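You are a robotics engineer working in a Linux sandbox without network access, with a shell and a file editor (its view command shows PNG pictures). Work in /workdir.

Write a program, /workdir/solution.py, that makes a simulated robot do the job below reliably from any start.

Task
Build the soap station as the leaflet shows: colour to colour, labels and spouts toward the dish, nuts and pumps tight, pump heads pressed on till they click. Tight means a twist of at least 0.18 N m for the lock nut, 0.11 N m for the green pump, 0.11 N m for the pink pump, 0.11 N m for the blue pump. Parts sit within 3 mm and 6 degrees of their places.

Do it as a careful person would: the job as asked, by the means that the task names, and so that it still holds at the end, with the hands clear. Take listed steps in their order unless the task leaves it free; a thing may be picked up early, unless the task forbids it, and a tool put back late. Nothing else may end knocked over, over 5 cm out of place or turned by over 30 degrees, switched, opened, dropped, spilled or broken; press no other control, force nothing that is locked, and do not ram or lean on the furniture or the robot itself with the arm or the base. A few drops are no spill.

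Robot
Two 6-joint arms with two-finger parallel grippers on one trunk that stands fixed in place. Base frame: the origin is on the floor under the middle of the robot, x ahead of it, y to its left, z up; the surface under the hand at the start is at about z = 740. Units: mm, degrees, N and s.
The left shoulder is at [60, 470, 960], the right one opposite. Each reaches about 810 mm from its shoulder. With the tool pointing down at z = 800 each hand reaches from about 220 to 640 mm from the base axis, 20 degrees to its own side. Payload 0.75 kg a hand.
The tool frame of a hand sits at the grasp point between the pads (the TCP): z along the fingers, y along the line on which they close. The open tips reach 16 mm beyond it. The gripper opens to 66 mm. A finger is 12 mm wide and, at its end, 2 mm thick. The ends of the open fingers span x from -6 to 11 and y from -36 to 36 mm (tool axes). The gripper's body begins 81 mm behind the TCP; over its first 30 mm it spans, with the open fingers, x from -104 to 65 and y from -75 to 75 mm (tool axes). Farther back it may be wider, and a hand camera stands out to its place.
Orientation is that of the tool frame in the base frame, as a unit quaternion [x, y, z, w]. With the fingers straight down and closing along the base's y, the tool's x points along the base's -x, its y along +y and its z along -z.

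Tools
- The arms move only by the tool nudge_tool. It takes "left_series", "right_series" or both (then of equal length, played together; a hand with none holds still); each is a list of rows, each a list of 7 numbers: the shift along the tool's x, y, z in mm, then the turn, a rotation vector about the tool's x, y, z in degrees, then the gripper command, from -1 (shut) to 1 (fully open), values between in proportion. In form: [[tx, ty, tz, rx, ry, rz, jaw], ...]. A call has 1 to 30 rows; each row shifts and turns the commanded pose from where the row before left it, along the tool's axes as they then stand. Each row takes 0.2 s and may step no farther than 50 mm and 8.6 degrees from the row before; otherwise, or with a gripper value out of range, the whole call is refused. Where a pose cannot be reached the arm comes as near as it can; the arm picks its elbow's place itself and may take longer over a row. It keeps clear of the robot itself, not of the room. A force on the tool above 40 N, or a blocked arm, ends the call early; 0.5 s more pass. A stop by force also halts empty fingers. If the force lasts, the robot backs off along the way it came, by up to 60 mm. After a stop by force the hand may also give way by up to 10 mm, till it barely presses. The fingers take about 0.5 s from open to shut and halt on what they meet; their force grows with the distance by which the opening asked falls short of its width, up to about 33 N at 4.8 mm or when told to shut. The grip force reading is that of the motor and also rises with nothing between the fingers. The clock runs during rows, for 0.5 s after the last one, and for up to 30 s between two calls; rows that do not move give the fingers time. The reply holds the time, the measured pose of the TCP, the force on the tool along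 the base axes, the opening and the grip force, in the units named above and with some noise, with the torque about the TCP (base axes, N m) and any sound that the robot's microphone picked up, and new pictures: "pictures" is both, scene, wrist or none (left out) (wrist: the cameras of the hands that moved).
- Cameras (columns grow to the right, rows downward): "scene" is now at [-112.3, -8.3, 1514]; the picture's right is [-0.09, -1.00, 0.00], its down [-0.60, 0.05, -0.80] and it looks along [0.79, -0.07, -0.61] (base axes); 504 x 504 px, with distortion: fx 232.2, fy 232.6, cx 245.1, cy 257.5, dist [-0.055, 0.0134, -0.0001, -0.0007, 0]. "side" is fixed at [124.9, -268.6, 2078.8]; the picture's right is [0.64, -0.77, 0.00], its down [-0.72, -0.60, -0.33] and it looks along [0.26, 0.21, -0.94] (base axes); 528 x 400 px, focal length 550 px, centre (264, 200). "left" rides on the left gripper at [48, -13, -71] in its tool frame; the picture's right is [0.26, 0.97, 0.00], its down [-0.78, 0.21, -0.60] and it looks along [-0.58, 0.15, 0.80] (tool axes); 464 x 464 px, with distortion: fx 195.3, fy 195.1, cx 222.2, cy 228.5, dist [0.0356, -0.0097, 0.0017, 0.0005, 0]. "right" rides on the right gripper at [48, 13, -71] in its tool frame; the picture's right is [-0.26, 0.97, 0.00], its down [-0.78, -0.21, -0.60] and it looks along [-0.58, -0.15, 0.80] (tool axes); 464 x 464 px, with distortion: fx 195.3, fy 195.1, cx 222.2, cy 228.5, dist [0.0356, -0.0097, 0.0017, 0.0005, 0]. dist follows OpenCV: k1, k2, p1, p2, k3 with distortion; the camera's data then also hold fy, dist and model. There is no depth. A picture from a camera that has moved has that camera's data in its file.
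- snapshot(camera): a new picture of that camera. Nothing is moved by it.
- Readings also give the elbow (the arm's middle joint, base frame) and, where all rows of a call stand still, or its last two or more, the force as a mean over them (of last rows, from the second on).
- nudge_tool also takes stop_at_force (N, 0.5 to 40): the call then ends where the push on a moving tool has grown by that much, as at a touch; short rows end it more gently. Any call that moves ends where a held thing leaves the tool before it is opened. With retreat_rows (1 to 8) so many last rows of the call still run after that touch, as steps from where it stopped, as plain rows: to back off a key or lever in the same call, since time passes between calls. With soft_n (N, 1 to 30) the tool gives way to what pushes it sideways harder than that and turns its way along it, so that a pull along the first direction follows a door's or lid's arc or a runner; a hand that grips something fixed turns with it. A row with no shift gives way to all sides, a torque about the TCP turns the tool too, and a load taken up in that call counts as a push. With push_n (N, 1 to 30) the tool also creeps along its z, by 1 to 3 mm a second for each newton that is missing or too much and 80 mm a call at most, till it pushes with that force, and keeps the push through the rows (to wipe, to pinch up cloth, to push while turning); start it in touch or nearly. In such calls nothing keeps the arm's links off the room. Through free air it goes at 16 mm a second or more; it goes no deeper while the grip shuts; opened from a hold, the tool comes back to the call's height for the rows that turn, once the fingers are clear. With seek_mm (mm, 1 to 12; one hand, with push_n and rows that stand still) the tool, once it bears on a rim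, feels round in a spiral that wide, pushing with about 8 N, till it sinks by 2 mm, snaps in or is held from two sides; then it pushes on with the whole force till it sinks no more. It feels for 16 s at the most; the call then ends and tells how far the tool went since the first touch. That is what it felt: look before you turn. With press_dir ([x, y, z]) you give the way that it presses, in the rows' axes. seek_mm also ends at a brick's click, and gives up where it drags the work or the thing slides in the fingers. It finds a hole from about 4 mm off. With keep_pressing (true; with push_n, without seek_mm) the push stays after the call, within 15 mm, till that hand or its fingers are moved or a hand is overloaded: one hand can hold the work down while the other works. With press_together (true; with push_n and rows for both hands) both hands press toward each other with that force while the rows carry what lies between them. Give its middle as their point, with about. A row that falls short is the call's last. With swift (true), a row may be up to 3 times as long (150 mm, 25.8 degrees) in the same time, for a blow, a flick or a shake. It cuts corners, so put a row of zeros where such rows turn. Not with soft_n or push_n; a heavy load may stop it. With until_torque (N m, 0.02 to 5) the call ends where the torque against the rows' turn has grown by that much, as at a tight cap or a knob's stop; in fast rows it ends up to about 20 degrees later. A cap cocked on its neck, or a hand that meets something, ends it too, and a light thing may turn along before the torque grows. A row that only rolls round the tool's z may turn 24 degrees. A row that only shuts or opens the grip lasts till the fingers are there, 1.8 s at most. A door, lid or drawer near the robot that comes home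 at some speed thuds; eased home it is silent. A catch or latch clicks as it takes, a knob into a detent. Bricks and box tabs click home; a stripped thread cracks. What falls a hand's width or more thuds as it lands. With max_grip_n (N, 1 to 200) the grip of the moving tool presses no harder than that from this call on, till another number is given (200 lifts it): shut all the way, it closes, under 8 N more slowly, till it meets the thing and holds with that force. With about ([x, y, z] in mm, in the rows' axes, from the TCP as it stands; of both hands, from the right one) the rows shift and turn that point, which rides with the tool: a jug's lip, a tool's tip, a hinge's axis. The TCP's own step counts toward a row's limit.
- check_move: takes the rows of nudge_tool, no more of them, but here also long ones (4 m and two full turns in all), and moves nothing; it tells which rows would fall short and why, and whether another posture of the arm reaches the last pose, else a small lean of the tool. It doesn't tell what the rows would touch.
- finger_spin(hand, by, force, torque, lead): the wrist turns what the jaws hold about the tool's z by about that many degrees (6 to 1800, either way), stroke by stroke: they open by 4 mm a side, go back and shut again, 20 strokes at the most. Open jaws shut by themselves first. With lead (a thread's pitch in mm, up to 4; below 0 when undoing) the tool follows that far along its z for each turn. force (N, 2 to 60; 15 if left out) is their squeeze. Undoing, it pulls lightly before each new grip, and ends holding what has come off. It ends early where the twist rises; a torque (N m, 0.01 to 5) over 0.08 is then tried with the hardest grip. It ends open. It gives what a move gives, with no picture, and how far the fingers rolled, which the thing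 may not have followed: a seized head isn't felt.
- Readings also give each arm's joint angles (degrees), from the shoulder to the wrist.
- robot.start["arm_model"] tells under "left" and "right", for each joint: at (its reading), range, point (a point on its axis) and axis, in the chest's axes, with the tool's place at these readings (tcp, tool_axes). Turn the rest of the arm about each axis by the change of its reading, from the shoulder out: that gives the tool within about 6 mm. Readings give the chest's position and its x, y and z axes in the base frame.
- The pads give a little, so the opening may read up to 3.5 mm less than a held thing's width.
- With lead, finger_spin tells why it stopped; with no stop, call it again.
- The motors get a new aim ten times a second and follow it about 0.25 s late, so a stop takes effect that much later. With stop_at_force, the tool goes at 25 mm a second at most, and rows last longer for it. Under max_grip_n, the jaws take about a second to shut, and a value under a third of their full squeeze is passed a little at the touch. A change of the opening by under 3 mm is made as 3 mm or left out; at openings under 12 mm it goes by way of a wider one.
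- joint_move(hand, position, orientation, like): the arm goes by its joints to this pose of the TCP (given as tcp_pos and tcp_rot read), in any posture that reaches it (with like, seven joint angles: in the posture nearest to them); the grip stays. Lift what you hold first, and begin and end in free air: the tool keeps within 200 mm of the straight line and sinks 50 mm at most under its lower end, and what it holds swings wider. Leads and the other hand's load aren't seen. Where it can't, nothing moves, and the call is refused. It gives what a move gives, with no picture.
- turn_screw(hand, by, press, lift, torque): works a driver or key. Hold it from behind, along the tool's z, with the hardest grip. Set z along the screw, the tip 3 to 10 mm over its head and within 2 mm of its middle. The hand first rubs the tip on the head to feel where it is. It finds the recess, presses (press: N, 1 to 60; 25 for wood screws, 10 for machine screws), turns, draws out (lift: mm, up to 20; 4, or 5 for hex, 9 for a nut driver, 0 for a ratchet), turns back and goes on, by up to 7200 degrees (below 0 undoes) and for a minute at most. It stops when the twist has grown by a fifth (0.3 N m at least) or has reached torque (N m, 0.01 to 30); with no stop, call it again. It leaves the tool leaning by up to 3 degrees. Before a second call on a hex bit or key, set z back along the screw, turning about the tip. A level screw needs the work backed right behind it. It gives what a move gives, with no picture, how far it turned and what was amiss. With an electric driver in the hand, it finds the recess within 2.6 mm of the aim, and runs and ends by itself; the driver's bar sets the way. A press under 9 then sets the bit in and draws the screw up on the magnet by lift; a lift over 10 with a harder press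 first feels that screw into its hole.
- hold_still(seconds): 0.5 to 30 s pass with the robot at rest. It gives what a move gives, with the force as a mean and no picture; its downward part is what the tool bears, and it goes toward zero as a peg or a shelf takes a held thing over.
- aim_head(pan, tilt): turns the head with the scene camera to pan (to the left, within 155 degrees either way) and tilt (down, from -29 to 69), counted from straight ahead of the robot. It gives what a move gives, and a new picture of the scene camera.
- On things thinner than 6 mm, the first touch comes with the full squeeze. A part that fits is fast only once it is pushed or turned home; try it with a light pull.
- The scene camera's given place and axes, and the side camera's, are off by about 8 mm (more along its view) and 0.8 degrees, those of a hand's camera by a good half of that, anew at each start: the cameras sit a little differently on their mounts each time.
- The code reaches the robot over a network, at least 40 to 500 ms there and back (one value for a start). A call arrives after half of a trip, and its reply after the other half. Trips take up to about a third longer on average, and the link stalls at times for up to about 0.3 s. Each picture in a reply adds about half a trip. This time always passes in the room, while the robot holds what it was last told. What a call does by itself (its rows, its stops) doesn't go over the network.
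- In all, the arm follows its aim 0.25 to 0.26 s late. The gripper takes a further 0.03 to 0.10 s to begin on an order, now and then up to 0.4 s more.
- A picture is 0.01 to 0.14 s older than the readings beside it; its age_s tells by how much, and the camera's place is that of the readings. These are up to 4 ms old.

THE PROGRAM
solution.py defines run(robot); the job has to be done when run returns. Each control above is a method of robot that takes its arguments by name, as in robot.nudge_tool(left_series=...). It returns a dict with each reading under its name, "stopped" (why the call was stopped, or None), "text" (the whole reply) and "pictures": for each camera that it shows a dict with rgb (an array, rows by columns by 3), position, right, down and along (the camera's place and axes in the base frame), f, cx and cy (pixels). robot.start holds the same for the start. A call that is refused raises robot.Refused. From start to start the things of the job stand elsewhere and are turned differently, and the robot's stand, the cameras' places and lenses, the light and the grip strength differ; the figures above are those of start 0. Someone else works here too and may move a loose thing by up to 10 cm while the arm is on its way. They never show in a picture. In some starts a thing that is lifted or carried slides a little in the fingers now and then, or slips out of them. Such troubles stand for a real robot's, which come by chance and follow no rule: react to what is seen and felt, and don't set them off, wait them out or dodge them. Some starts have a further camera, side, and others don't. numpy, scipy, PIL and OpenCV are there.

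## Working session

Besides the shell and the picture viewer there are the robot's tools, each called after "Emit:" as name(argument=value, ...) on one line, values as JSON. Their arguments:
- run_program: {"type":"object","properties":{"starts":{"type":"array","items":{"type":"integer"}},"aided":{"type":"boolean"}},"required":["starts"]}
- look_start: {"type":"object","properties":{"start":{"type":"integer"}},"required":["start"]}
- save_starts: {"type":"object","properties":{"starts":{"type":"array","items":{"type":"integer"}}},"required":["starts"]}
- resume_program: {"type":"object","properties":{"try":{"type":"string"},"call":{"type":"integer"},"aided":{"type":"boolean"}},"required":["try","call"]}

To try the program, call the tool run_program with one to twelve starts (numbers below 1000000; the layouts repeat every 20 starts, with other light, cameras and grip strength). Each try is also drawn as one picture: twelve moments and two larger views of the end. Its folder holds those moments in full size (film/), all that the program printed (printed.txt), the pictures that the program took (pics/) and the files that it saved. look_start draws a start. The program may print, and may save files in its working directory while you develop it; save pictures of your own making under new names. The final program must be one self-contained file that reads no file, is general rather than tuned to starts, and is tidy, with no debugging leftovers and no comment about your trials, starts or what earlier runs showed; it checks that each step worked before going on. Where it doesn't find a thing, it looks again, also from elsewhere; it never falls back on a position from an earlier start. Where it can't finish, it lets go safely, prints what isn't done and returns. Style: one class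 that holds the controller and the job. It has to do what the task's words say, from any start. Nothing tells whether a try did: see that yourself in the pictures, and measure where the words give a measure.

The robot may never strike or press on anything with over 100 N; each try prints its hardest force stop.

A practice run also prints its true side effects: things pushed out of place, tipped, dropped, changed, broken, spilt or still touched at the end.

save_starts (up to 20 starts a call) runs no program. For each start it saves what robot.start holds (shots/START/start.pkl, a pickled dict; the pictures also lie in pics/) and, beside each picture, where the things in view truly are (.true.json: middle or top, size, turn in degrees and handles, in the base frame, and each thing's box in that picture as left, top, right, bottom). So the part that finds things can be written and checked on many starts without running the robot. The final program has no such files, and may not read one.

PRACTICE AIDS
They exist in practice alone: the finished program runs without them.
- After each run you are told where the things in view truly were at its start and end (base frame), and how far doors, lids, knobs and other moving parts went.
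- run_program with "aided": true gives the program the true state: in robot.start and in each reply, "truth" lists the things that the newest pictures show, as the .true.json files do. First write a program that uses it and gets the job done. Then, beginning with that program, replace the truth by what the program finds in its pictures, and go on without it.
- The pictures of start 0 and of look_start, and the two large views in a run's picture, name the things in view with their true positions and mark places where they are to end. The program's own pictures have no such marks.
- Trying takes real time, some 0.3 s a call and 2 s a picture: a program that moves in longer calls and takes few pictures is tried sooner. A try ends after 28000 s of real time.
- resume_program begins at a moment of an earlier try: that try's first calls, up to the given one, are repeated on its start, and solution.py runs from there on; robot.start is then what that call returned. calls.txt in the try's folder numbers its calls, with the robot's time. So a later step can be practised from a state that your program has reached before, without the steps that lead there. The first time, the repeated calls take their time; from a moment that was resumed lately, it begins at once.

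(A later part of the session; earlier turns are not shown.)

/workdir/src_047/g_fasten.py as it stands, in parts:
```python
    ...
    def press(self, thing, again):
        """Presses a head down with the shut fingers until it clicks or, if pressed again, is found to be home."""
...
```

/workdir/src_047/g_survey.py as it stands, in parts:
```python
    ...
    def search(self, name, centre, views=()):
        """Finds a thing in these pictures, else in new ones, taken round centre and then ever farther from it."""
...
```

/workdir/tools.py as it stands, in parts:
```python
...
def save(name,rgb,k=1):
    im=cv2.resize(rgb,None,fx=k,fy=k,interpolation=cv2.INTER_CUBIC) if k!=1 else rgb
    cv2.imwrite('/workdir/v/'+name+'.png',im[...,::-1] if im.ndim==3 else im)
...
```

```bash
cd /workdir; cat t55.py t56.py; ls runs/047_start335 runs/047_start332; ls runs/047_start335/pics | wc -l; head -c 1500 runs/047_start335/calls.txt; cat replay.py
```

```text
import sys,glob
from PIL import Image,ImageDraw
items=[a.split(':') for a in sys.argv[1:]]; s=300; cols=4
W=Image.new('RGB',(s*cols,s*((len(items)-1)//cols+1)))
for k,(run,n) in enumerate(items):
    f=glob.glob(f'runs/{run}/pics/{int(n):03d}_*.png')[0]; im=Image.open(f).convert('RGB').crop((130,110,350,330)).resize((s,s),Image.LANCZOS)
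    ImageDraw.Draw(im).text((3,3),run+' '+n,fill='yellow'); W.paste(im,(k%cols*s,k//cols*s))
W.save('v/a.png')
from replay import *
start=getlog('044_start291').start
mount={a:inv(SoapStation.tcp(start,a))@make_view(start['pictures'][a]).pose for a in('left','right')}
run=sys.argv[1]; out=[]
for f in sorted(glob.glob(f'runs/{run}/pics/*.json'),key=lambda f:int(f.split('/')[-1].split('_')[0])):
    n,a=f.split('/')[-1][:-5].split('_')[:2]
    if a not in mount or not int(sys.argv[2])<=int(n)<=int(sys.argv[3]): continue
    d=json.load(open(f)); cam=frame(np.array([d['right'],d['down'],d['along']]).T,d['position']); t=cam@inv(mount[a])
    out.append('%s%s %d,%d,%d t%d'%(n,a[0],*t[:3,3],angle_between(t[:3,2],-Z)))
print('; '.join(out))
runs/047_start332:
calls.txt
film
film.png
pics
printed.txt
solution.py

runs/047_start335:
calls.txt
film
film.png
pics
printed.txt
solution.py
434
1 2.5 s nudge_tool
2 6.7 s nudge_tool
3 8.2 s aim_head
4 15.4 s nudge_tool
5 19.8 s nudge_tool
6 23.2 s nudge_tool
7 26.3 s nudge_tool
8 32.0 s nudge_tool
9 35.2 s nudge_tool
10 38.9 s nudge_tool
11 42.7 s nudge_tool
12 46.5 s nudge_tool
13 50.2 s nudge_tool
14 53.8 s nudge_tool
15 58.7 s nudge_tool
16 65.2 s nudge_tool
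17 69.1 s nudge_tool
18 71.5 s nudge_tool
19 75.5 s nudge_tool
20 78.5 s nudge_tool
21 82.7 s nudge_tool
22 86.2 s nudge_tool
23 89.6 s nudge_tool
24 93.9 s nudge_tool
25 97.2 s nudge_tool
26 100.2 s nudge_tool
27 136.4 s nudge_tool
28 138.4 s nudge_tool
29 139.7 s nudge_tool
30 141.5 s nudge_tool
31 143.2 s nudge_tool
32 144.5 s nudge_tool
33 146.2 s nudge_tool
34 148.1 s nudge_tool
35 153.9 s nudge_tool
36 156.0 s nudge_tool
37 157.4 s nudge_tool
38 159.0 s nudge_tool
39 160.7 s nudge_tool
40 163.1 s nudge_tool
41 165.3 s nudge_tool
42 167.4 s nudge_tool
43 169.5 s nudge_tool
44 171.7 s nudge_tool
45 173.3 s nudge_tool
46 174.7 s nudge_tool
47 176.8 s nudge_tool
48 182.7 s nudge_tool
49 186.7 s nudge_tool
50 190.3 s nudge_tool
51 194.2 s nudge_tool
52 201.6 s nudge_tool
53 205.9 s nudge_tool
54 208.0 s nudge_tool
55 209.3 s nudge_tool
56 210.9 s nudge_tool
57 212.6 s nudge_tool
58 214.0 s nudge_tool
59 216.3 s nudge_tool
60 218.2 s nudge_tool
61 222.4 s nudge_tool
62 224.6 s nudge_tool
63 225.9 s nudge_tool
64 227.6 s nudge_tool
65 229.2 s nudge_tool
66 231.6 s nudge_tool
67 233.8 s nudge_tool
68 235.9 s nudge_tool
69 238.1 s nudge_tool
70 239.9 s nudge_tool"""replay.py RUN STARTLOG N: feeds the recorded pictures of a try to the dev build"""
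from dev import *
import sys,json,glob
from PIL import Image
def pic(f):
    d=json.load(open(f)); d['rgb']=np.array(Image.open(f[:-5]+'.png').convert('RGB')); return d
class Done(BaseException): pass
class Replay:
    class Refused(Exception): pass
    def __init__(s,run,start,n):
        s.start=start; s.files=[f for f in sorted(glob.glob(f'runs/{run}/pics/*.json')) if '/000_' not in f and 'true' not in f][:n]
        s.tool={a:SoapStation.tcp(start,a) for a in('left','right')}; s.cmd=dict(s.tool); s.w={a:66. for a in s.tool}
        s.mount={a:inv(s.tool[a])@make_view(start['pictures'][a]).pose for a in s.tool}
    def reply(s,pictures):
        r=dict(stopped=None,pictures=pictures)
        for a,t in s.tool.items(): r.update({a+'_tcp_pos':t[:3,3],a+'_tcp_rot':Rotation.from_matrix(t[:3,:3]).as_quat(),a+'_grip_width':s.w[a],a+'_force':[0,0,0],a+'_ft_torque':[0,0,0]})
        return r
    def next(s,name):
        if not s.files or name not in s.files[0].split('/')[-1]: note('replay ends',s.files[:1]); raise Done
        f=s.files.pop(0); note('pic',f.split('/')[-1]); return pic(f)
    def aim_head(s,**k): return s.reply({'scene':s.next('scene')})
    def nudge_tool(s,pictures,**k):
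        a='left' if 'left_series' in k else 'right'
        for row in k[a+'_series']: s.cmd[a]=s.cmd[a]@twist(np.array(row[:6])); s.w[a]=33*(row[6]+1)
        s.tool[a]=s.cmd[a]
        if pictures=='none': return s.reply({})
        p=s.next(a); s.tool[a]=make_view(p).pose@inv(s.mount[a]); note('   off cmd',untwist(inv(s.cmd[a])@s.tool[a]).round()); return s.reply({a:p})
if __name__=='__main__':
    import dev
    start=getlog(sys.argv[2]).start
    job=Dev(Logged(Replay(sys.argv[1],start,int(sys.argv[3]))))
    try: job.prepare(); job.assemble()
    except Done: pass
    pickle.dump(vars(LOG),open('replay.pkl','wb')); open('/tmp/replay.txt','w').write('\n'.join(LOG.lines))
```

View /workdir/runs/047_start335/film.png

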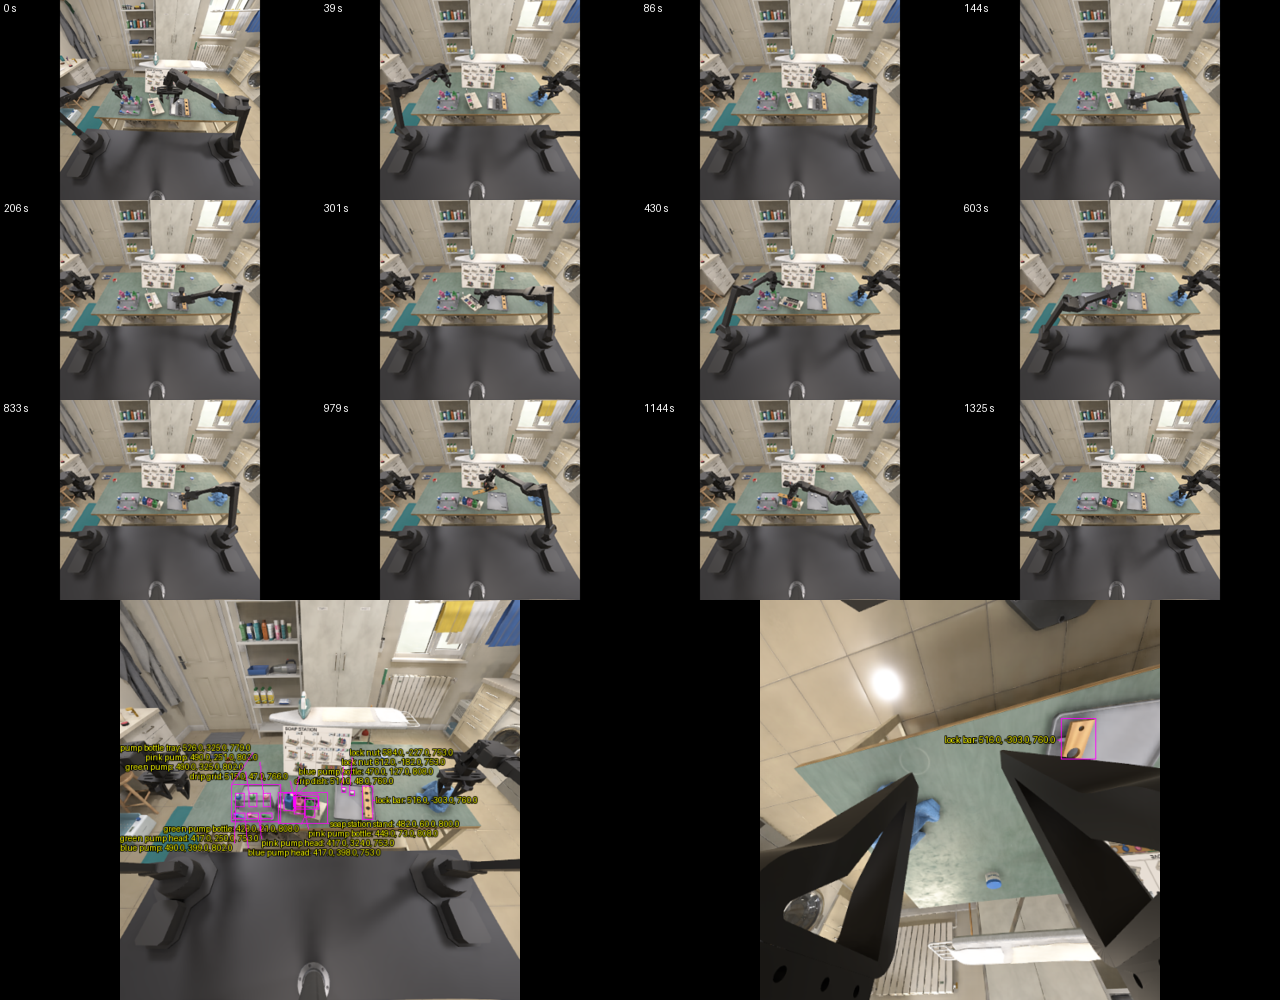

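View /workdir/runs/047_start332/film.png

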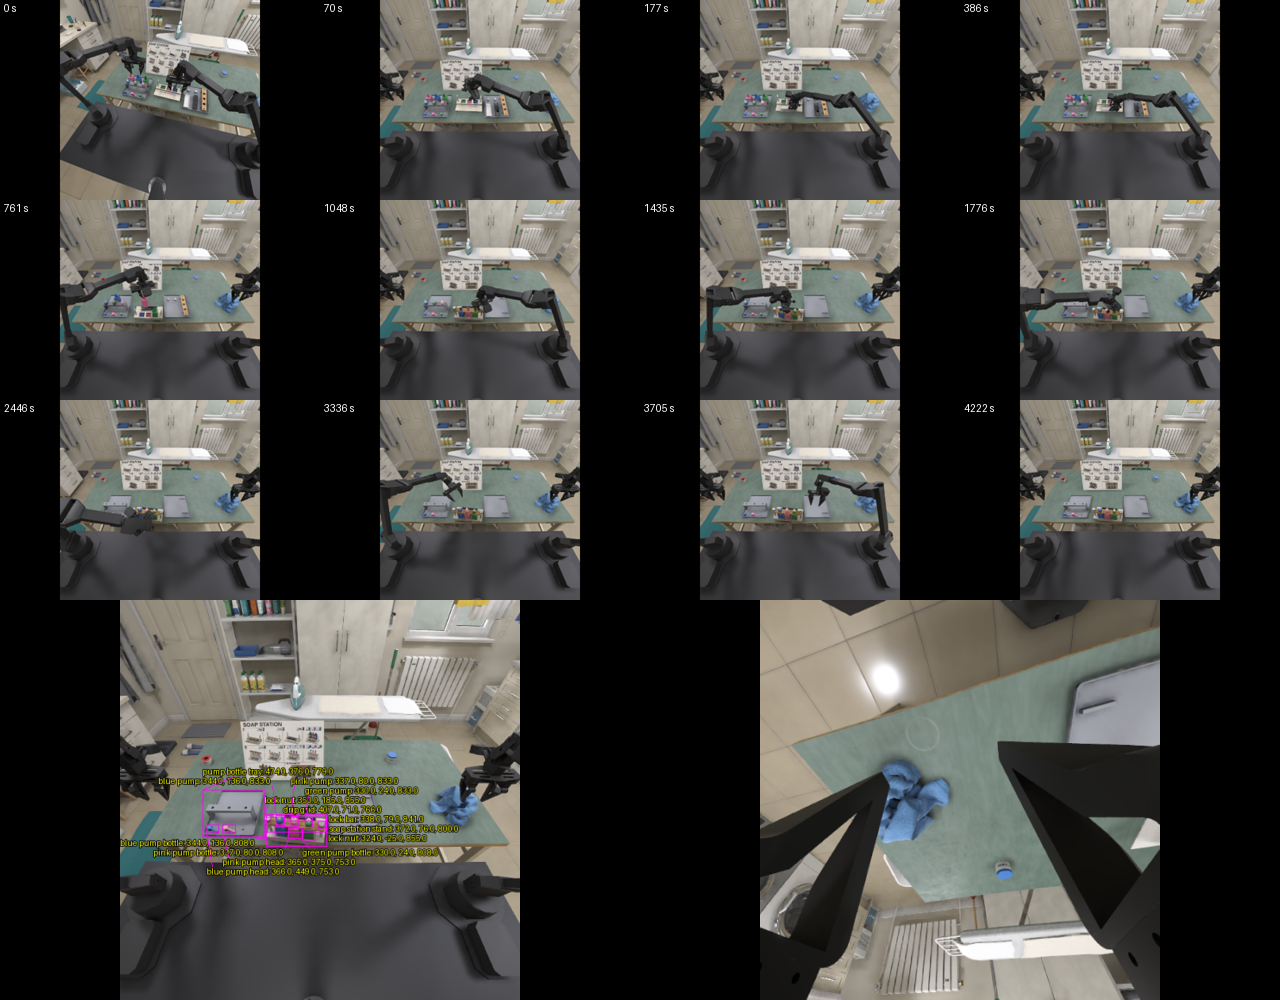

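```bash
cd /workdir && python t56.py 047_start335 225 440; sed -n '255,425p' runs/047_start335/calls.txt | awk '{printf "%s:%d ",$1,$2}'
```

```text
226l 472,122,896 t3; 229l 469,124,877 t3; 230l 469,123,876 t3; 232l 471,122,878 t3; 239l 468,123,892 t3; 240l 535,165,902 t30; 241l 401,138,941 t25; 242l 397,-14,935 t30; 245r 511,-310,819 t29; 247r 511,-309,793 t29; 250r 512,-309,774 t29; 251r 510,-310,773 t28; 253r 509,-309,813 t28; 254r 447,63,900 t28; 257r 445,64,883 t28; 259r 447,66,886 t29; 265l 518,131,963 t18; 266l 484,172,911 t31; 269r 476,-114,908 t36; 270r 382,1,943 t16; 271r 330,-67,902 t38; 272r 513,-309,805 t28; 276r 512,-308,814 t28; 277r 446,-175,908 t30; 279r 387,-301,898 t29; 280r 510,-309,819 t29; 282r 511,-310,793 t29; 285r 510,-308,772 t28; 286r 512,-309,773 t29; 288r 511,-308,814 t28; 289r 444,66,901 t29; 291r 448,65,884 t29; 293r 447,68,886 t29; 300l 527,175,933 t26; 301l 449,86,931 t10; 303r 489,-72,935 t26; 304r 350,-24,954 t23; 305r 466,8,938 t29; 307r 512,-306,803 t29; 311r 512,-309,812 t28; 312r 501,-185,887 t34; 313r 376,-312,924 t27; 314r 512,-309,819 t29; 316r 510,-309,793 t28; 319r 512,-310,775 t29; 323r 511,-309,815 t29; 324r 443,64,899 t29; 330l 533,157,922 t26; 331l 464,121,926 t20; 333r 460,-131,916 t37; 335r 402,-41,947 t21; 336r 319,14,914 t36; 337r 512,-309,804 t29; 341r 511,-308,815 t29; 342r 432,-168,896 t34; 343r 373,-307,926 t26; 344r 511,-309,821 t29; 346r 510,-310,792 t28; 349r 511,-309,772 t28; 353r 511,-307,814 t28; 354r 444,65,903 t28; 356r 447,64,884 t28; 358r 449,66,887 t29; 364l 516,125,934 t17; 365l 423,168,914 t33; 367r 485,-83,956 t22; 369r 397,-25,952 t16; 370r 433,19,994 t26; 371r 513,-307,807 t28; 375r 509,-308,812 t28; 376r 501,-197,926 t20; 377r 405,-252,912 t24; 378r 512,-308,817 t29; 380r 510,-310,794 t29; 383r 511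,-310,774 t29; 384r 511,-309,774 t29; 386r 511,-307,814 t28; 388r 445,66,903 t29; 390r 447,64,884 t28; 392r 448,66,887 t29; 398l 528,152,933 t23; 399l 445,130,970 t16; 401r 485,-96,931 t30; 402r 366,-37,936 t25; 404r 441,29,950 t22; 405r 511,-306,805 t29; 409r 513,-309,814 t29; 410r 456,-178,929 t23; 411r 448,-279,953 t11; 412r 511,-308,819 t29; 414r 512,-307,795 t28; 417r 511,-309,772 t28; 419r 512,-306,773 t28; 421r 512,-306,813 t29; 422r 443,63,902 t29; 429l 441,37,959 t28; 430l 529,168,916 t29; 433r 438,9,978 t25; 434r 527,-111,943 t29; 435r 350,-20,928 t27; 436r 512,-307,804 t29
255:758 256:760 257:765 258:768 259:773 260:780 261:784 262:789 263:798 264:800 265:802 266:804 267:806 268:811 269:816 270:821 271:823 272:824 273:826 274:828 275:829 276:831 277:833 278:835 279:842 280:844 281:846 282:849 283:856 284:858 285:863 286:867 287:872 288:878 289:882 290:885 291:894 292:896 293:899 294:901 295:903 296:907 297:910 298:915 299:917 300:918 301:919 302:921 303:923 304:924 305:926 306:928 307:935 308:938 309:939 310:941 311:942 312:945 313:946 314:949 315:956 316:958 317:963 318:968 319:972 320:979 321:982 322:988 323:996 324:998 325:1001 326:1002 327:1004 328:1009 329:1013 330:1018 331:1020 332:1021 333:1023 334:1024 335:1026 336:1027 337:1029 338:1031 339:1038 340:1040 341:1042 342:1043 343:1045 344:1047 345:1049 346:1051 347:1058 348:1060 349:1065 350:1069 351:1074 352:1080 353:1086 354:1091 355:1100 356:1102 357:1104 358:1106 359:1108 360:1112 361:1116 362:1121 363:1123 364:1124 365:1126 366:1128 367:1129 368:1131 369:1132 370:1134 371:1136 372:1143 373:1145 374:1147 375:1150 376:1157 377:1159 378:1165 379:1169 380:1175 381:1182 382:1184 383:1189 384:1195 385:1204 386:1206 387:1209 388:1210 389:1212 390:1217 391:1221 392:1226 393:1228 394:1230 395:1231 396:1233 397:1234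 398:1236 399:1237 400:1239 401:1241 402:1248 403:1250 404:1252 405:1255 406:1262 407:1264 408:1270 409:1273 410:1279 411:1285 412:1290 413:1295 414:1297 415:1299 416:1305 417:1307 418:1308 419:1310 420:1312 421:1315 422:1316 423:1318 424:1320 425:1324 
```

```bash
cd /workdir && ls runs/047_start332/pics | tail -2; python t56.py 047_start332 700 1000 | cut -c1-5000
```

```text
999_right.json
999_right.png
700l 437,302,931 t2; 701l 345,72,975 t2; 703l 341,74,962 t2; 704l 343,72,929 t2; 706l 340,74,886 t2; 708l 342,72,887 t2; 709l 342,72,887 t2; 718l 339,75,914 t3; 719l 342,69,922 t2; 721l 341,71,896 t2; 723l 340,71,865 t2; 731l 339,70,872 t2; 733l 341,71,865 t2; 738l 341,70,871 t2; 740l 341,71,864 t2; 742l 339,71,863 t2; 743l 340,73,863 t1; 747l 340,75,902 t2; 748l 437,449,906 t2; 750l 437,449,878 t2; 753l 437,448,836 t1; 754l 438,448,836 t1; 757l 437,450,932 t2; 758l 351,127,975 t2; 760l 350,129,962 t2; 761l 350,129,930 t2; 763l 348,130,889 t2; 764l 349,129,888 t2; 772l 350,130,914 t2; 773l 352,126,921 t2; 775l 348,130,895 t2; 777l 350,128,897 t2; 779l 350,128,864 t2; 786l 347,128,870 t2; 788l 350,128,864 t2; 789l 349,130,862 t2; 791l 349,129,866 t2; 796l 344,129,871 t2; 798l 346,131,863 t2; 801l 345,133,866 t1; 802l 345,133,865 t1; 809l 345,135,907 t1; 810l 456,141,892 t35; 811l 323,130,952 t13; 812l 285,5,920 t34; 815l 379,315,869 t12; 817l 376,316,842 t11; 820l 374,315,762 t11; 821l 375,315,762 t11; 823l 376,314,792 t11; 824l 331,21,922 t10; 826l 326,21,916 t20; 840l 321,27,924 t21; 841l 329,22,941 t2; 843l 329,21,916 t2; 847l 327,40,992 t21; 848l 265,10,911 t38; 849l 338,15,979 t8; 850l 219,68,924 t38; 851l 299,182,947 t29; 852l 336,105,992 t23; 853l 449,110,919 t19; 855l 390,54,994 t12; 856l 466,136,904 t29; 857l 371,137,956 t19; 858l 255,115,928 t31; 859l 257,8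,935 t32; 860l 494,61,810 t12; 862l 493,53,783 t11; 865l 489,53,759 t10; 867l 492,52,766 t10; 870l 493,51,791 t11; 871l 495,56,831 t11; 872l 324,19,925 t20; 874l 326,20,911 t20; 896l 322,23,934 t18; 897l 332,22,945 t2; 900l 296,12,951 t26; 901l 410,75,960 t18; 902l 273,-22,942 t30; 903l 253,92,956 t25; 904l 358,83,967 t7; 905l 332,180,937 t24; 906l 451,170,918 t28; 907l 341,72,968 t24; 908l 472,144,912 t29; 909l 339,144,938 t18; 910l 267,12,913 t36; 911l 419,73,957 t11; 912l 325,47,957 t21; 913l 214,-57,914 t34; 914l 163,86,913 t38; 915l 277,149,968 t23; 916l 449,87,956 t20; 917l 482,295,927 t30; 919l 315,354,938 t23; 920l 349,213,976 t17; 921l 207,287,961 t25; 922l 193,99,933 t38; 924r 395,-42,833 t30; 929l 409,173,913 t27; 930l 424,93,978 t3; 932r 394,-107,1003 t20; 933r 474,-176,940 t31; 934r 305,-128,937 t17; 935r 406,-49,1005 t18; 936r 266,-7,913 t28; 937r 405,-48,831 t39; 939r 404,-47,801 t40; 944l 441,104,995 t8; 945l 367,225,943 t31; 948r 479,-127,984 t18; 949r 360,-198,920 t33; 950r 315,-88,938 t15; 951r 423,-81,1006 t23; 952r 314,14,935 t21; 953r 410,-46,830 t30; 955r 401,-44,803 t31; 958r 396,-41,780 t31; 960r 396,-41,780 t30; 965l 429,176,951 t22; 966l 329,186,941 t27; 968r 440,-72,955 t6; 969r 445,-215,918 t37; 970r 300,-171,924 t26; 971r 320,-52,960 t16; 972r 248,-96,900 t37; 974r 405,-57,832 t9; 980l 468,187,937 t30; 981l 385,45,948 t15; 983r 424,-68,980 t5; 984r 478,-203,914 t36; 985r 312,-77,947 t19; 986r 280,27,907 t31; 987r 376,-28,1005 t10; 989r 405,-53,831 t9; 991r 402,-53,801 t10; 992r 403,-53,799 t10; 995r 403,-50,778 t10; 996r 403,-49,777 t10; 998r 403,-50,805 t10; 999r 326,7,923 t28
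```

```bash
cd /workdir && cat > t61.py <<'E'
import sys,glob
from PIL import Image,ImageDraw
run=sys.argv[1]; s=int(sys.argv[2]); items=sys.argv[3:]; cols=1200//s
W=Image.new('RGB',(s*cols,s*((len(items)-1)//cols+1)))
for k,n in enumerate(items):
    f=glob.glob(f'runs/{run}/pics/{int(n):03d}_*.png')[0]; im=Image.open(f).convert('RGB').crop((60,40,420,400)).resize((s,s),Image.LANCZOS)
    ImageDraw.Draw(im).text((3,3),n,fill='yellow'); W.paste(im,(k%cols*s,k//cols*s))
W.save('v/b.png')
E
python t61.py 047_start335 600 254 257 259 324; python t55.py $(for n in 821 823 824 826 840 841 843 847 848 860 867 870 871 872 874 896 897 900 924 937; do echo 047_start332:$n; done)
```

```text
(no output)
```

View /workdir/v/b.png

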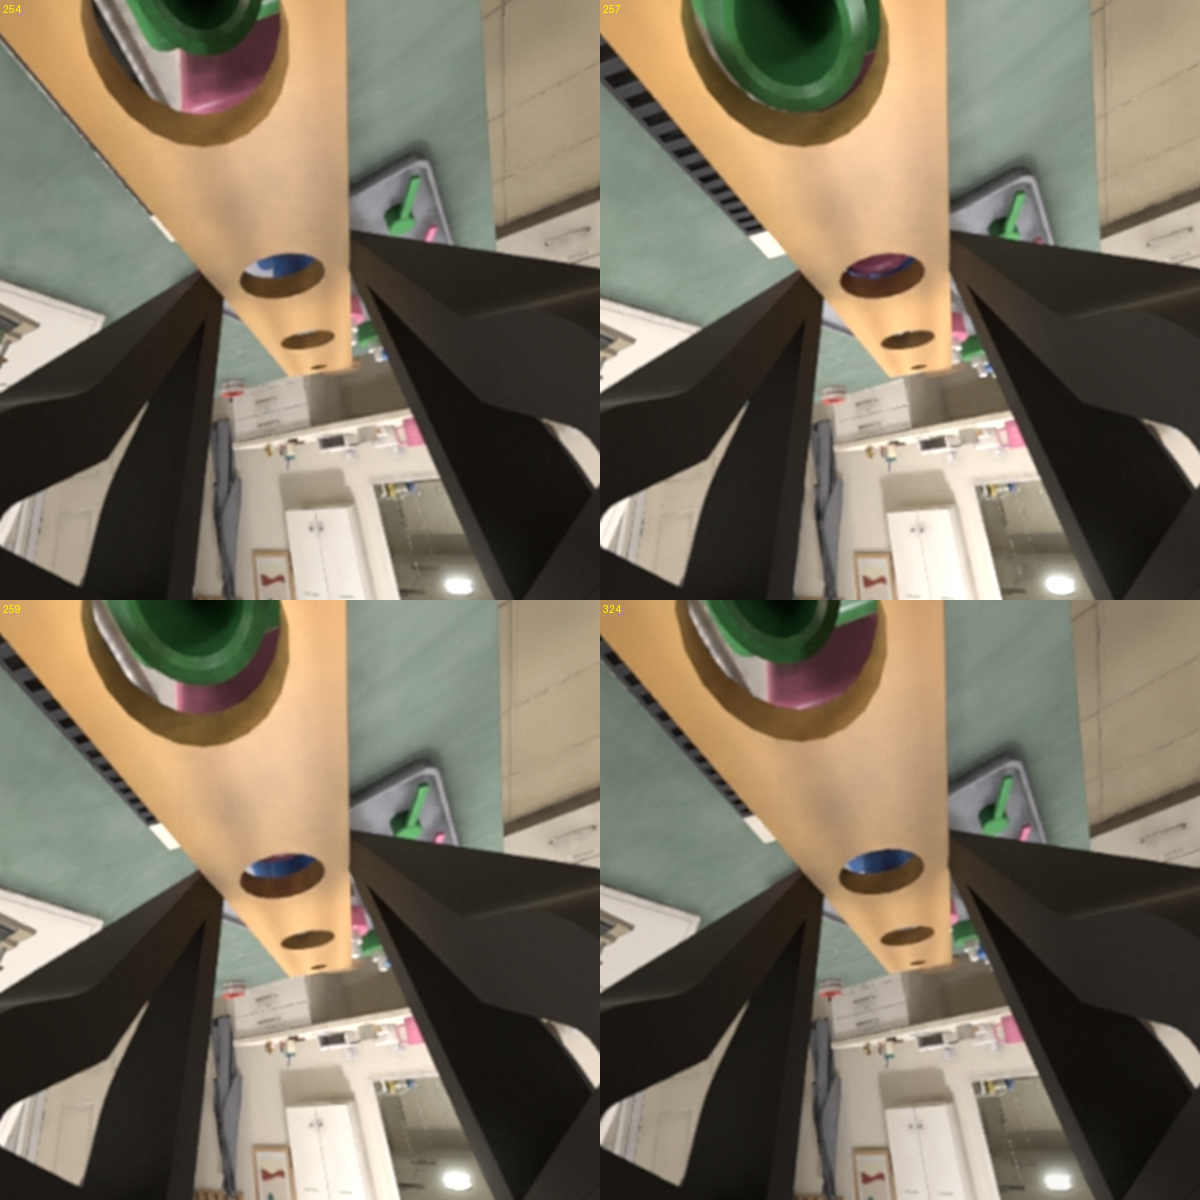

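View /workdir/v/a.png

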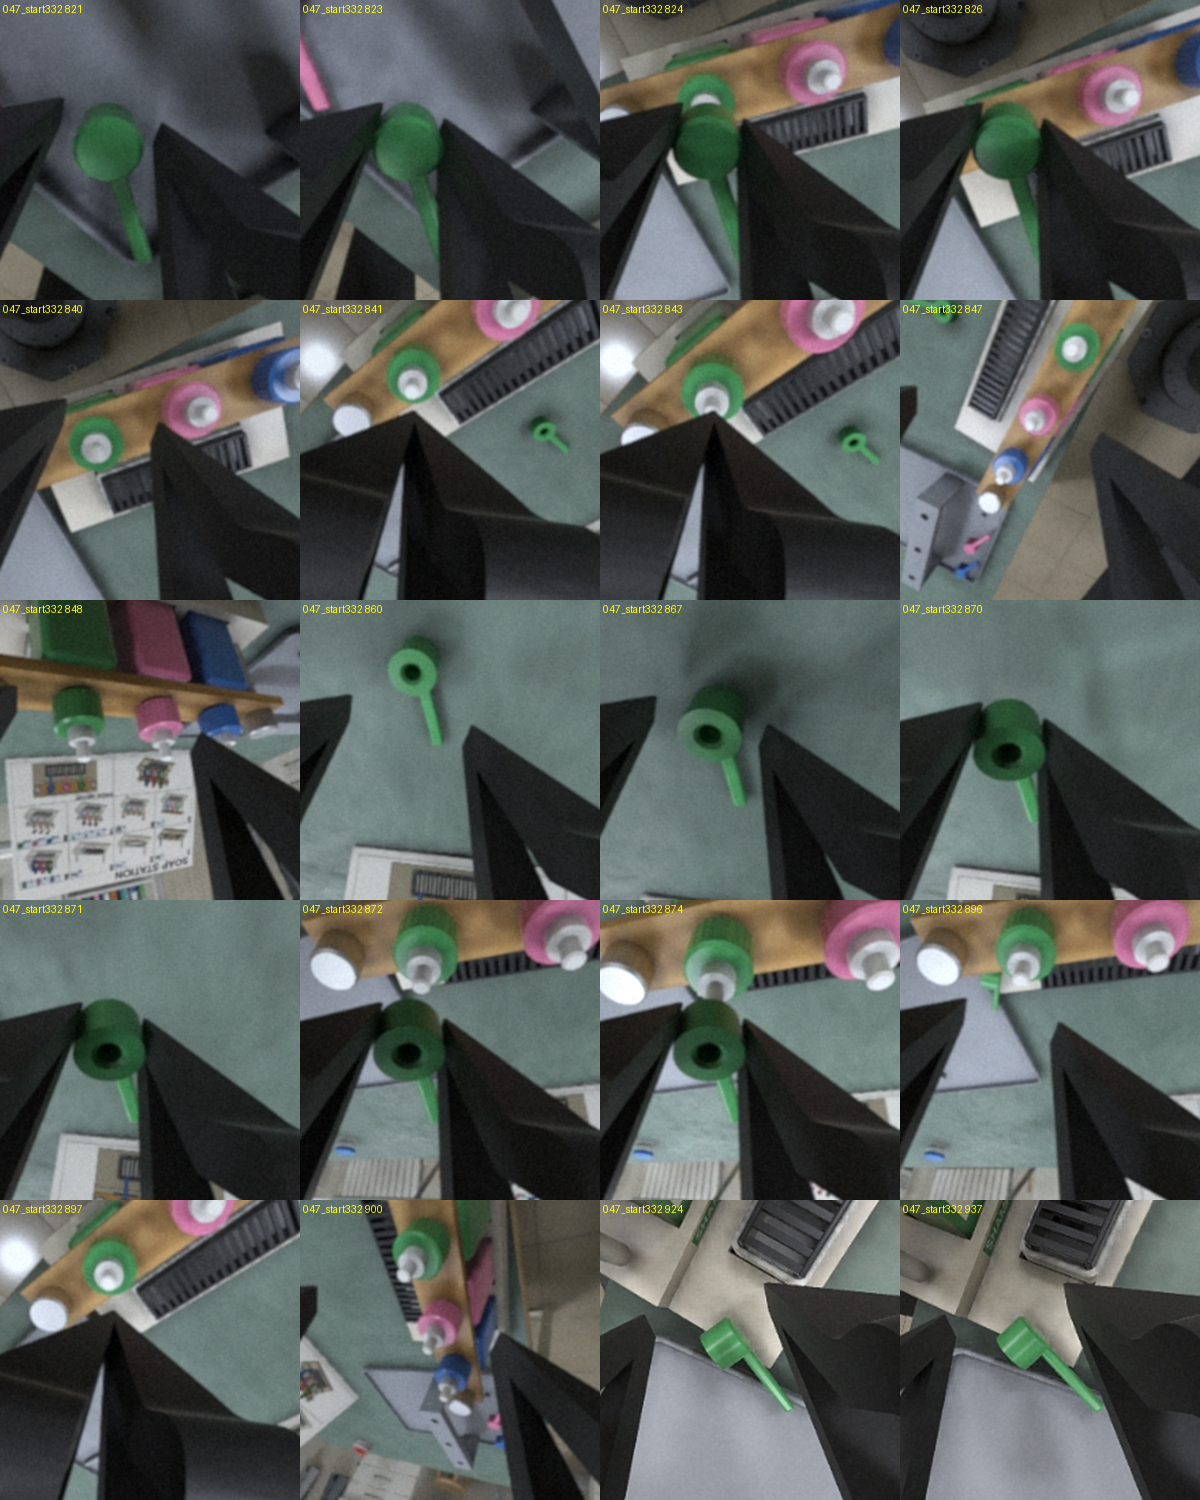

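```bash
cd /workdir && cat > t62.py <<'E'
import glob,re
for f in sorted(glob.glob('runs/04[02]*/trace.txt')):
    run=f.split('/')[1]; cur=None
    for l in open(f):
        w=l.split()
        if len(w)<3: continue
        t=' '.join(w[2:])
        if w[2]=='plan' and 'head' in t: cur=[run[-3:],w[3][0],'t'+w[-1]]; press=[]
        elif cur is None: continue
        elif w[2]=='fit' and 'head' in t and ('SLID' in t or 'FAR' in t or 'BAD' in t):
            v=re.findall(r'-?\d+\.\d*',t.split('[')[1]); cur.append('%s(%s|%s)'%(w[5][0],re.search(r'share (\S+)',t)[1],','.join('%d'%round(float(x)) for x in v)))
        elif w[2]=='hover': cur.append('H')
        elif w[2]=='sought': cur.append('S')
        elif w[2]=='down': cur.append('d%.1f'%float(re.findall(r'-?\d+\.\d*(?:e-?\d+)?',t)[2]))
        elif w[2]=='press': press.append((w[3],float(re.findall(r'-?\d+\.\d*(?:e-?\d+)?',t)[2])))
        elif w[2]=='left' or w[2]=='TROUBLE':
            print(' '.join(cur), 'F%s z%.1f..%.1f'%(press[-1][0],press[0][1],press[-1][1]) if press else '-', t[:40] if w[2]=='TROUBLE' else ''); cur=None
E
python t62.py; grep -c "===== press" runs/04[02]*/trace.txt | grep -v ":0"; sed -n 60,143p src/c_things.py
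```

```text
243 g t10 H d6.8 F16 z147.8..141.0 
243 p t10 H d6.0 F16 z146.2..140.7 
243 b t10 B(0.48|0,0,0,0,0,0) H d6.2 F20 z146.3..139.8 
245 g t-10 H d5.6 F16 z143.8..138.9 
245 p t-20 H d6.9 F20 z145.4..139.0 
245 b t20 H d7.0 F16 z146.8..141.8 
247 g t-10 H d5.9 F20 z145.6..139.3 
247 p t-20 H d6.1 F8 z144.1..139.8 
247 b t20 S(0.74|1,-1,-1,0,0,-1) H d5.4 F12 z147.1..143.3 
249 g t-10 S(0.58|0,0,0,3,0,-2) H d6.6 F32 z146.0..138.8 
249 p t-10 H d5.0 B(0.47|-6,0,2,0,-2,0) F32 z143.6..121.3 
252 g t10 H d7.0 F16 z145.9..140.8 
252 p t-10 F(0.77|-1,-1,-4,2,-1,0) H d5.3 F20 z146.5..139.7 
252 b t20 S(0.73|-1,2,2,0,-1,-2) H S d5.5 F20 z148.1..144.7 
253 g t10 H d5.7 F16 z145.8..140.5 
253 p t20 H S d5.9 B(0.36|0,0,1,0,0,-5) F32 z149.5..127.5 
253 b t30 S(0.87|0,-3,2,0,-1,0) B(0.45|0,0,0,1,0,0) H d6.4 F16 z150.0..144.8 
255 g t-10 H d4.4 F16 z142.2..136.9 
255 p t10 H d6.1 F16 z146.6..140.7 
255 b t0 H d6.0 F12 z145.2..140.5 
257 g t-10 B(0.45|0,0,0,0,0,0) H d6.4 F20 z143.7..136.6 
257 p t10 H d6.2 F12 z146.6..141.1 
257 b t0 H d6.0 F24 z146.2..137.8 
260 g t20 B(0.46|0,0,0,0,0,0) H d6.2 F12 z148.4..143.4 
260 p t10 H d6.0 F16 z146.1..140.5 
260 b t-20 H d6.0 F16 z143.8..138.7 
261 g t0 H d6.1 F16 z145.8..140.7 
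261 p t-10 H d5.7 F16 z143.5..138.4 
261 b t0 H d6.4 F20 z143.5..138.2 
262 g t0 H d6.7 F16 z145.0..138.9 
262 p t-20 H d5.5 F20 z144.6..138.4 
262 b t20 B(0.48|0,1,0,0,0,0) - TROUBLE the blue head is not where it wa
262 b t20 S(0.74|-1,2,1,-1,-1,-1) H d7.8 F16 z147.4..142.5 
264 g t-20 B(0.45|0,0,0,0,0,0) B(0.45|0,0,0,0,0,1) B(0.44|0,0,0,0,0,1) B(0.42|0,0,0,0,0,0) H d7.3 F16 z144.1..139.3 
264 p t0 H d6.1 F8 z144.0..139.6 
264 b t-20 B(0.45|0,0,0,0,0,0) H d6.2 F12 z144.2..138.8 
266 g t-10 H d7.0 F28 z145.6..137.0 
266 p t-10 H d5.9 F16 z145.9..140.9 
266 b t20 B(0.43|0,0,0,0,0,0) B(0.41|0,0,0,0,0,0) H d6.9 F16 z146.7..141.3 
268 g t-10 H d6.6 F20 z143.5..134.4 
268 p t-10 H d6.2 F24 z146.3..138.8 
268 b t10 B(0.48|0,0,0,0,0,0) B(0.47|0,0,0,0,0,0) H d6.2 F16 z148.0..142.1 
269 g t0 H d6.8 F20 z145.1..138.5 
269 p t-10 H d4.5 F8 z141.6..138.0 
269 b t-20 F(0.85|-2,3,-3,7,1,-4) H d7.4 F16 z148.8..137.0 
270 g t-10 B(0.43|0,0,0,0,0,0) H d7.5 F24 z145.6..138.8 
270 p t-10 H d5.7 F20 z143.1..137.4 
270 b t-20 H d6.4 F24 z144.2..137.1 
271 g t-10 S(0.85|-11,-1,0,0,0,4) H d6.5 F16 z144.9..139.3 
271 p t-10 S(0.80|-16,-4,0,0,0,4) H d7.0 F24 z145.3..137.6 
271 b t20 S(0.84|-13,-2,0,0,0,5) - TROUBLE the left arm was stopped: stoppe
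271 b t30 H d6.2 F8 z148.0..146.0 
276 g t-20 B(0.45|0,0,0,0,0,0) B(0.44|0,0,0,0,0,0) H d6.6 F24 z145.0..139.3 
276 p t-10 H d6.2 F16 z144.9..139.5 
276 b t-20 F(0.76|0,0,-3,-11,-3,9) H d4.4 F32 z145.1..143.1 
278 g t-10 H d7.1 F28 z145.0..137.2 
278 p t-10 H d6.4 F16 z143.9..138.4 
278 b t-30 H d6.3 F20 z144.8..139.2 
279 g t10 H d6.2 F12 z145.4..140.4 
279 p t-10 H d5.0 F12 z142.9..138.6 
279 b t-30 H d6.2 F12 z143.7..139.1 
runs/042_start276/trace.txt:1
                  for x in np.linspace(-67.45, 71, 18)]
        solids.append(box(length, rail, (0, 20)))
    return shape(edges, solids, period=180)


def bar_model():
    length, width = (-118.9, 118.9), (-18.9, 18.9)
    holes = [(x, 12.1) for x in POCKETS] + [(x, 4.75) for x in POSTS]
    return shape([rectangle(length, width, 7.9, 1, WOOD, BRIGHT), rectangle(length, width, 0, -1, WOOD)]
                 + [ring(np.array([x, 0, 7.9]), radius, 1, WOOD, BRIGHT, hole=True) for x, radius in holes],
                 [box(length, width, (0, 8))], period=180)


def supports_model():
    """The blocks under the bar, in its frame."""
    return shape([np.zeros((0, 21))], [box((s * 62, s * 88), (-25, 25), (-12, -2)) for s in (-1, 1)], period=180)


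def nut_model():
    return shape([ring(Z * 18.6, 12.3, 1, EITHER, rounding=2, step=1.5), ring(ORIGIN, 12.3, -1, EITHER, step=1.5),
                  ring(Z * 18.6, 10.7, 1, NONE, BRIGHT, step=2), barrel(0, 0, (2, 16), 12.3, EITHER, step=1.5)],
                 [cylinder(0, 0, (0, 18.6), 12.3)], period=0)


def bottle_model(colour):
    hue, side = HUE[colour], (-21.85, 21.85)
    label = [edge((-16, side[0], z), (16, side[0], z), -Y, s * Z, hue, hue) for s, z in ((1, 26), (-1, 68.8))]
    label += [edge((s * 16.9, side[0], 27), (s * 16.9, side[0], 68), -Y, -s * X, hue, hue) for s in (-1, 1)]
    return shape([corners(side, side, (5, 78), hue, 3.5), rectangle(side, side, 83.15, 1, hue, radius=3.5, corner=5),
                  rectangle(side, side, 0, -1, hue, radius=3.5, corner=5), barrel(0, 0, (92, 110), 11.1, hue),
                  ring(Z * 112.3, 11.1, 1, hue, rounding=1),
                  ring(Z * 110.5, 7.55, 1, BRIGHT, BRIGHT, hole=True, step=2), *label],
                 [box((-21.5, 21.5), (-21.5, 21.5), (0, 83)), cylinder(0, 0, (83, 111.5), 11)], period=360)


def pump_model(colour):
    hue = HUE[colour]
    return shape([ring(Z * 18.4, 15.05, 1, hue, rounding=1.5, step=1.5), ring(ORIGIN, 15.05, -1, hue, step=1.5),
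                  barrel(0, 0, (1, 16), 15.05, hue, 1.5), barrel(0, 0, (20, 27), 7.5, EITHER, 1.5),
                  ring(Z * 27.15, 7.5, 1, EITHER), barrel(0, 0, (29, 36), 3.75, EITHER, 1.5),
                  ring(Z * 38.2, 3.75, 1, EITHER, rounding=1),
                  barrel(0, 0, (-16, -2), 5.5, EITHER, 3), barrel(0, 0, (-68, -21), 2.5, EITHER, 4)],
                 [cylinder(0, 0, (0, 18.4), 15), cylinder(0, 0, (18, 27), 7.5), cylinder(0, 0, (27, 38), 3.75),
                  cylinder(0, 0, (-17, 0), 5.5), cylinder(0, 0, (-70, -17), 2.5)], period=0)


def head_model(colour):
    hue, levels = HUE[colour], ((1, 15.6), (-1, 14))
    spout = [edge((s, -52, z), (s, -13, z), face * Z, s * X, hue, radius=2, step=1.5) for s in (-1, 1)
             for face, z in levels]
    spout += [edge((-2, -52, z), (2, -52, z), face * Z, -Y, hue, radius=2, step=1.5) for face, z in levels]
    return shape([ring(Z * 17.5, 11.4, 1, hue, rounding=1.5, step=1.5), ring(ORIGIN, 11.4, -1, hue, step=1.5),
                  barrel(0, 0, (1, 15), 11.4, hue, 1.5), *spout],
                 [cylinder(0, 0, (0, 17.5), 11.4), box((-3, 3), (-54, -10), (12, 17.5))], period=360)


def tray_model(rack):
    edges = [rectangle((-134.2, 134.2), (-114, 114), 14.3, 1, EITHER, radius=2, corner=12, step=5)]
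    solids = [box((s * 129, s * 134), (-114, 114), (0, 14.5)) for s in (-1, 1)]
    solids += [box((-134, 134), (s * 109, s * 114), (0, 14.5)) for s in (-1, 1)]
    if rack:
        across, along = (-54.4, -18.4), (-97, 97)
        edges += [rectangle(across, along, 78, 1, EITHER, EITHER), rectangle(across, along, 64, -1, EITHER, corner=10)]
        solids += [box(across, along, (64, 78))] + [box(across, (s * 89, s * 97), (4, 64)) for s in (-1, 1)]
    return shape(edges, solids, period=360 if rack else 180)


def leaflet_model():
    up, face = np.array([(0.445, 0, 0.896), (-0.896, 0, 0.445)])
    a, b, c, d = outline = np.array([-210 * Y, 210 * Y, 210 * Y + 297 * up, -210 * Y + 297 * up])
    sides = ((a, b, -up), (b, (b + c) / 2, Y), (a, (a + d) / 2, -Y))
    return shape([edge(start, end, face, 0.1 * out - face, BRIGHT, step=8) for start, end, out in sides],
                 [solid([*outline, *outline + X])], period=360)


@functools.cache
def model_of(name):
    first, *rest = name.split()
    if first in COLOURS:
        return {'bottle': bottle_model, 'pump': pump_model, 'head': head_model}[rest[0]](first)
    if rest == ['tray']:
        return tray_model(first == 'bottle')
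    return {'stand': stand_model, 'dish': dish_model, 'grid': grid_model, 'bar': bar_model, 'nut': nut_model,
            'leaflet': leaflet_model, 'supports': supports_model}[first]()
```

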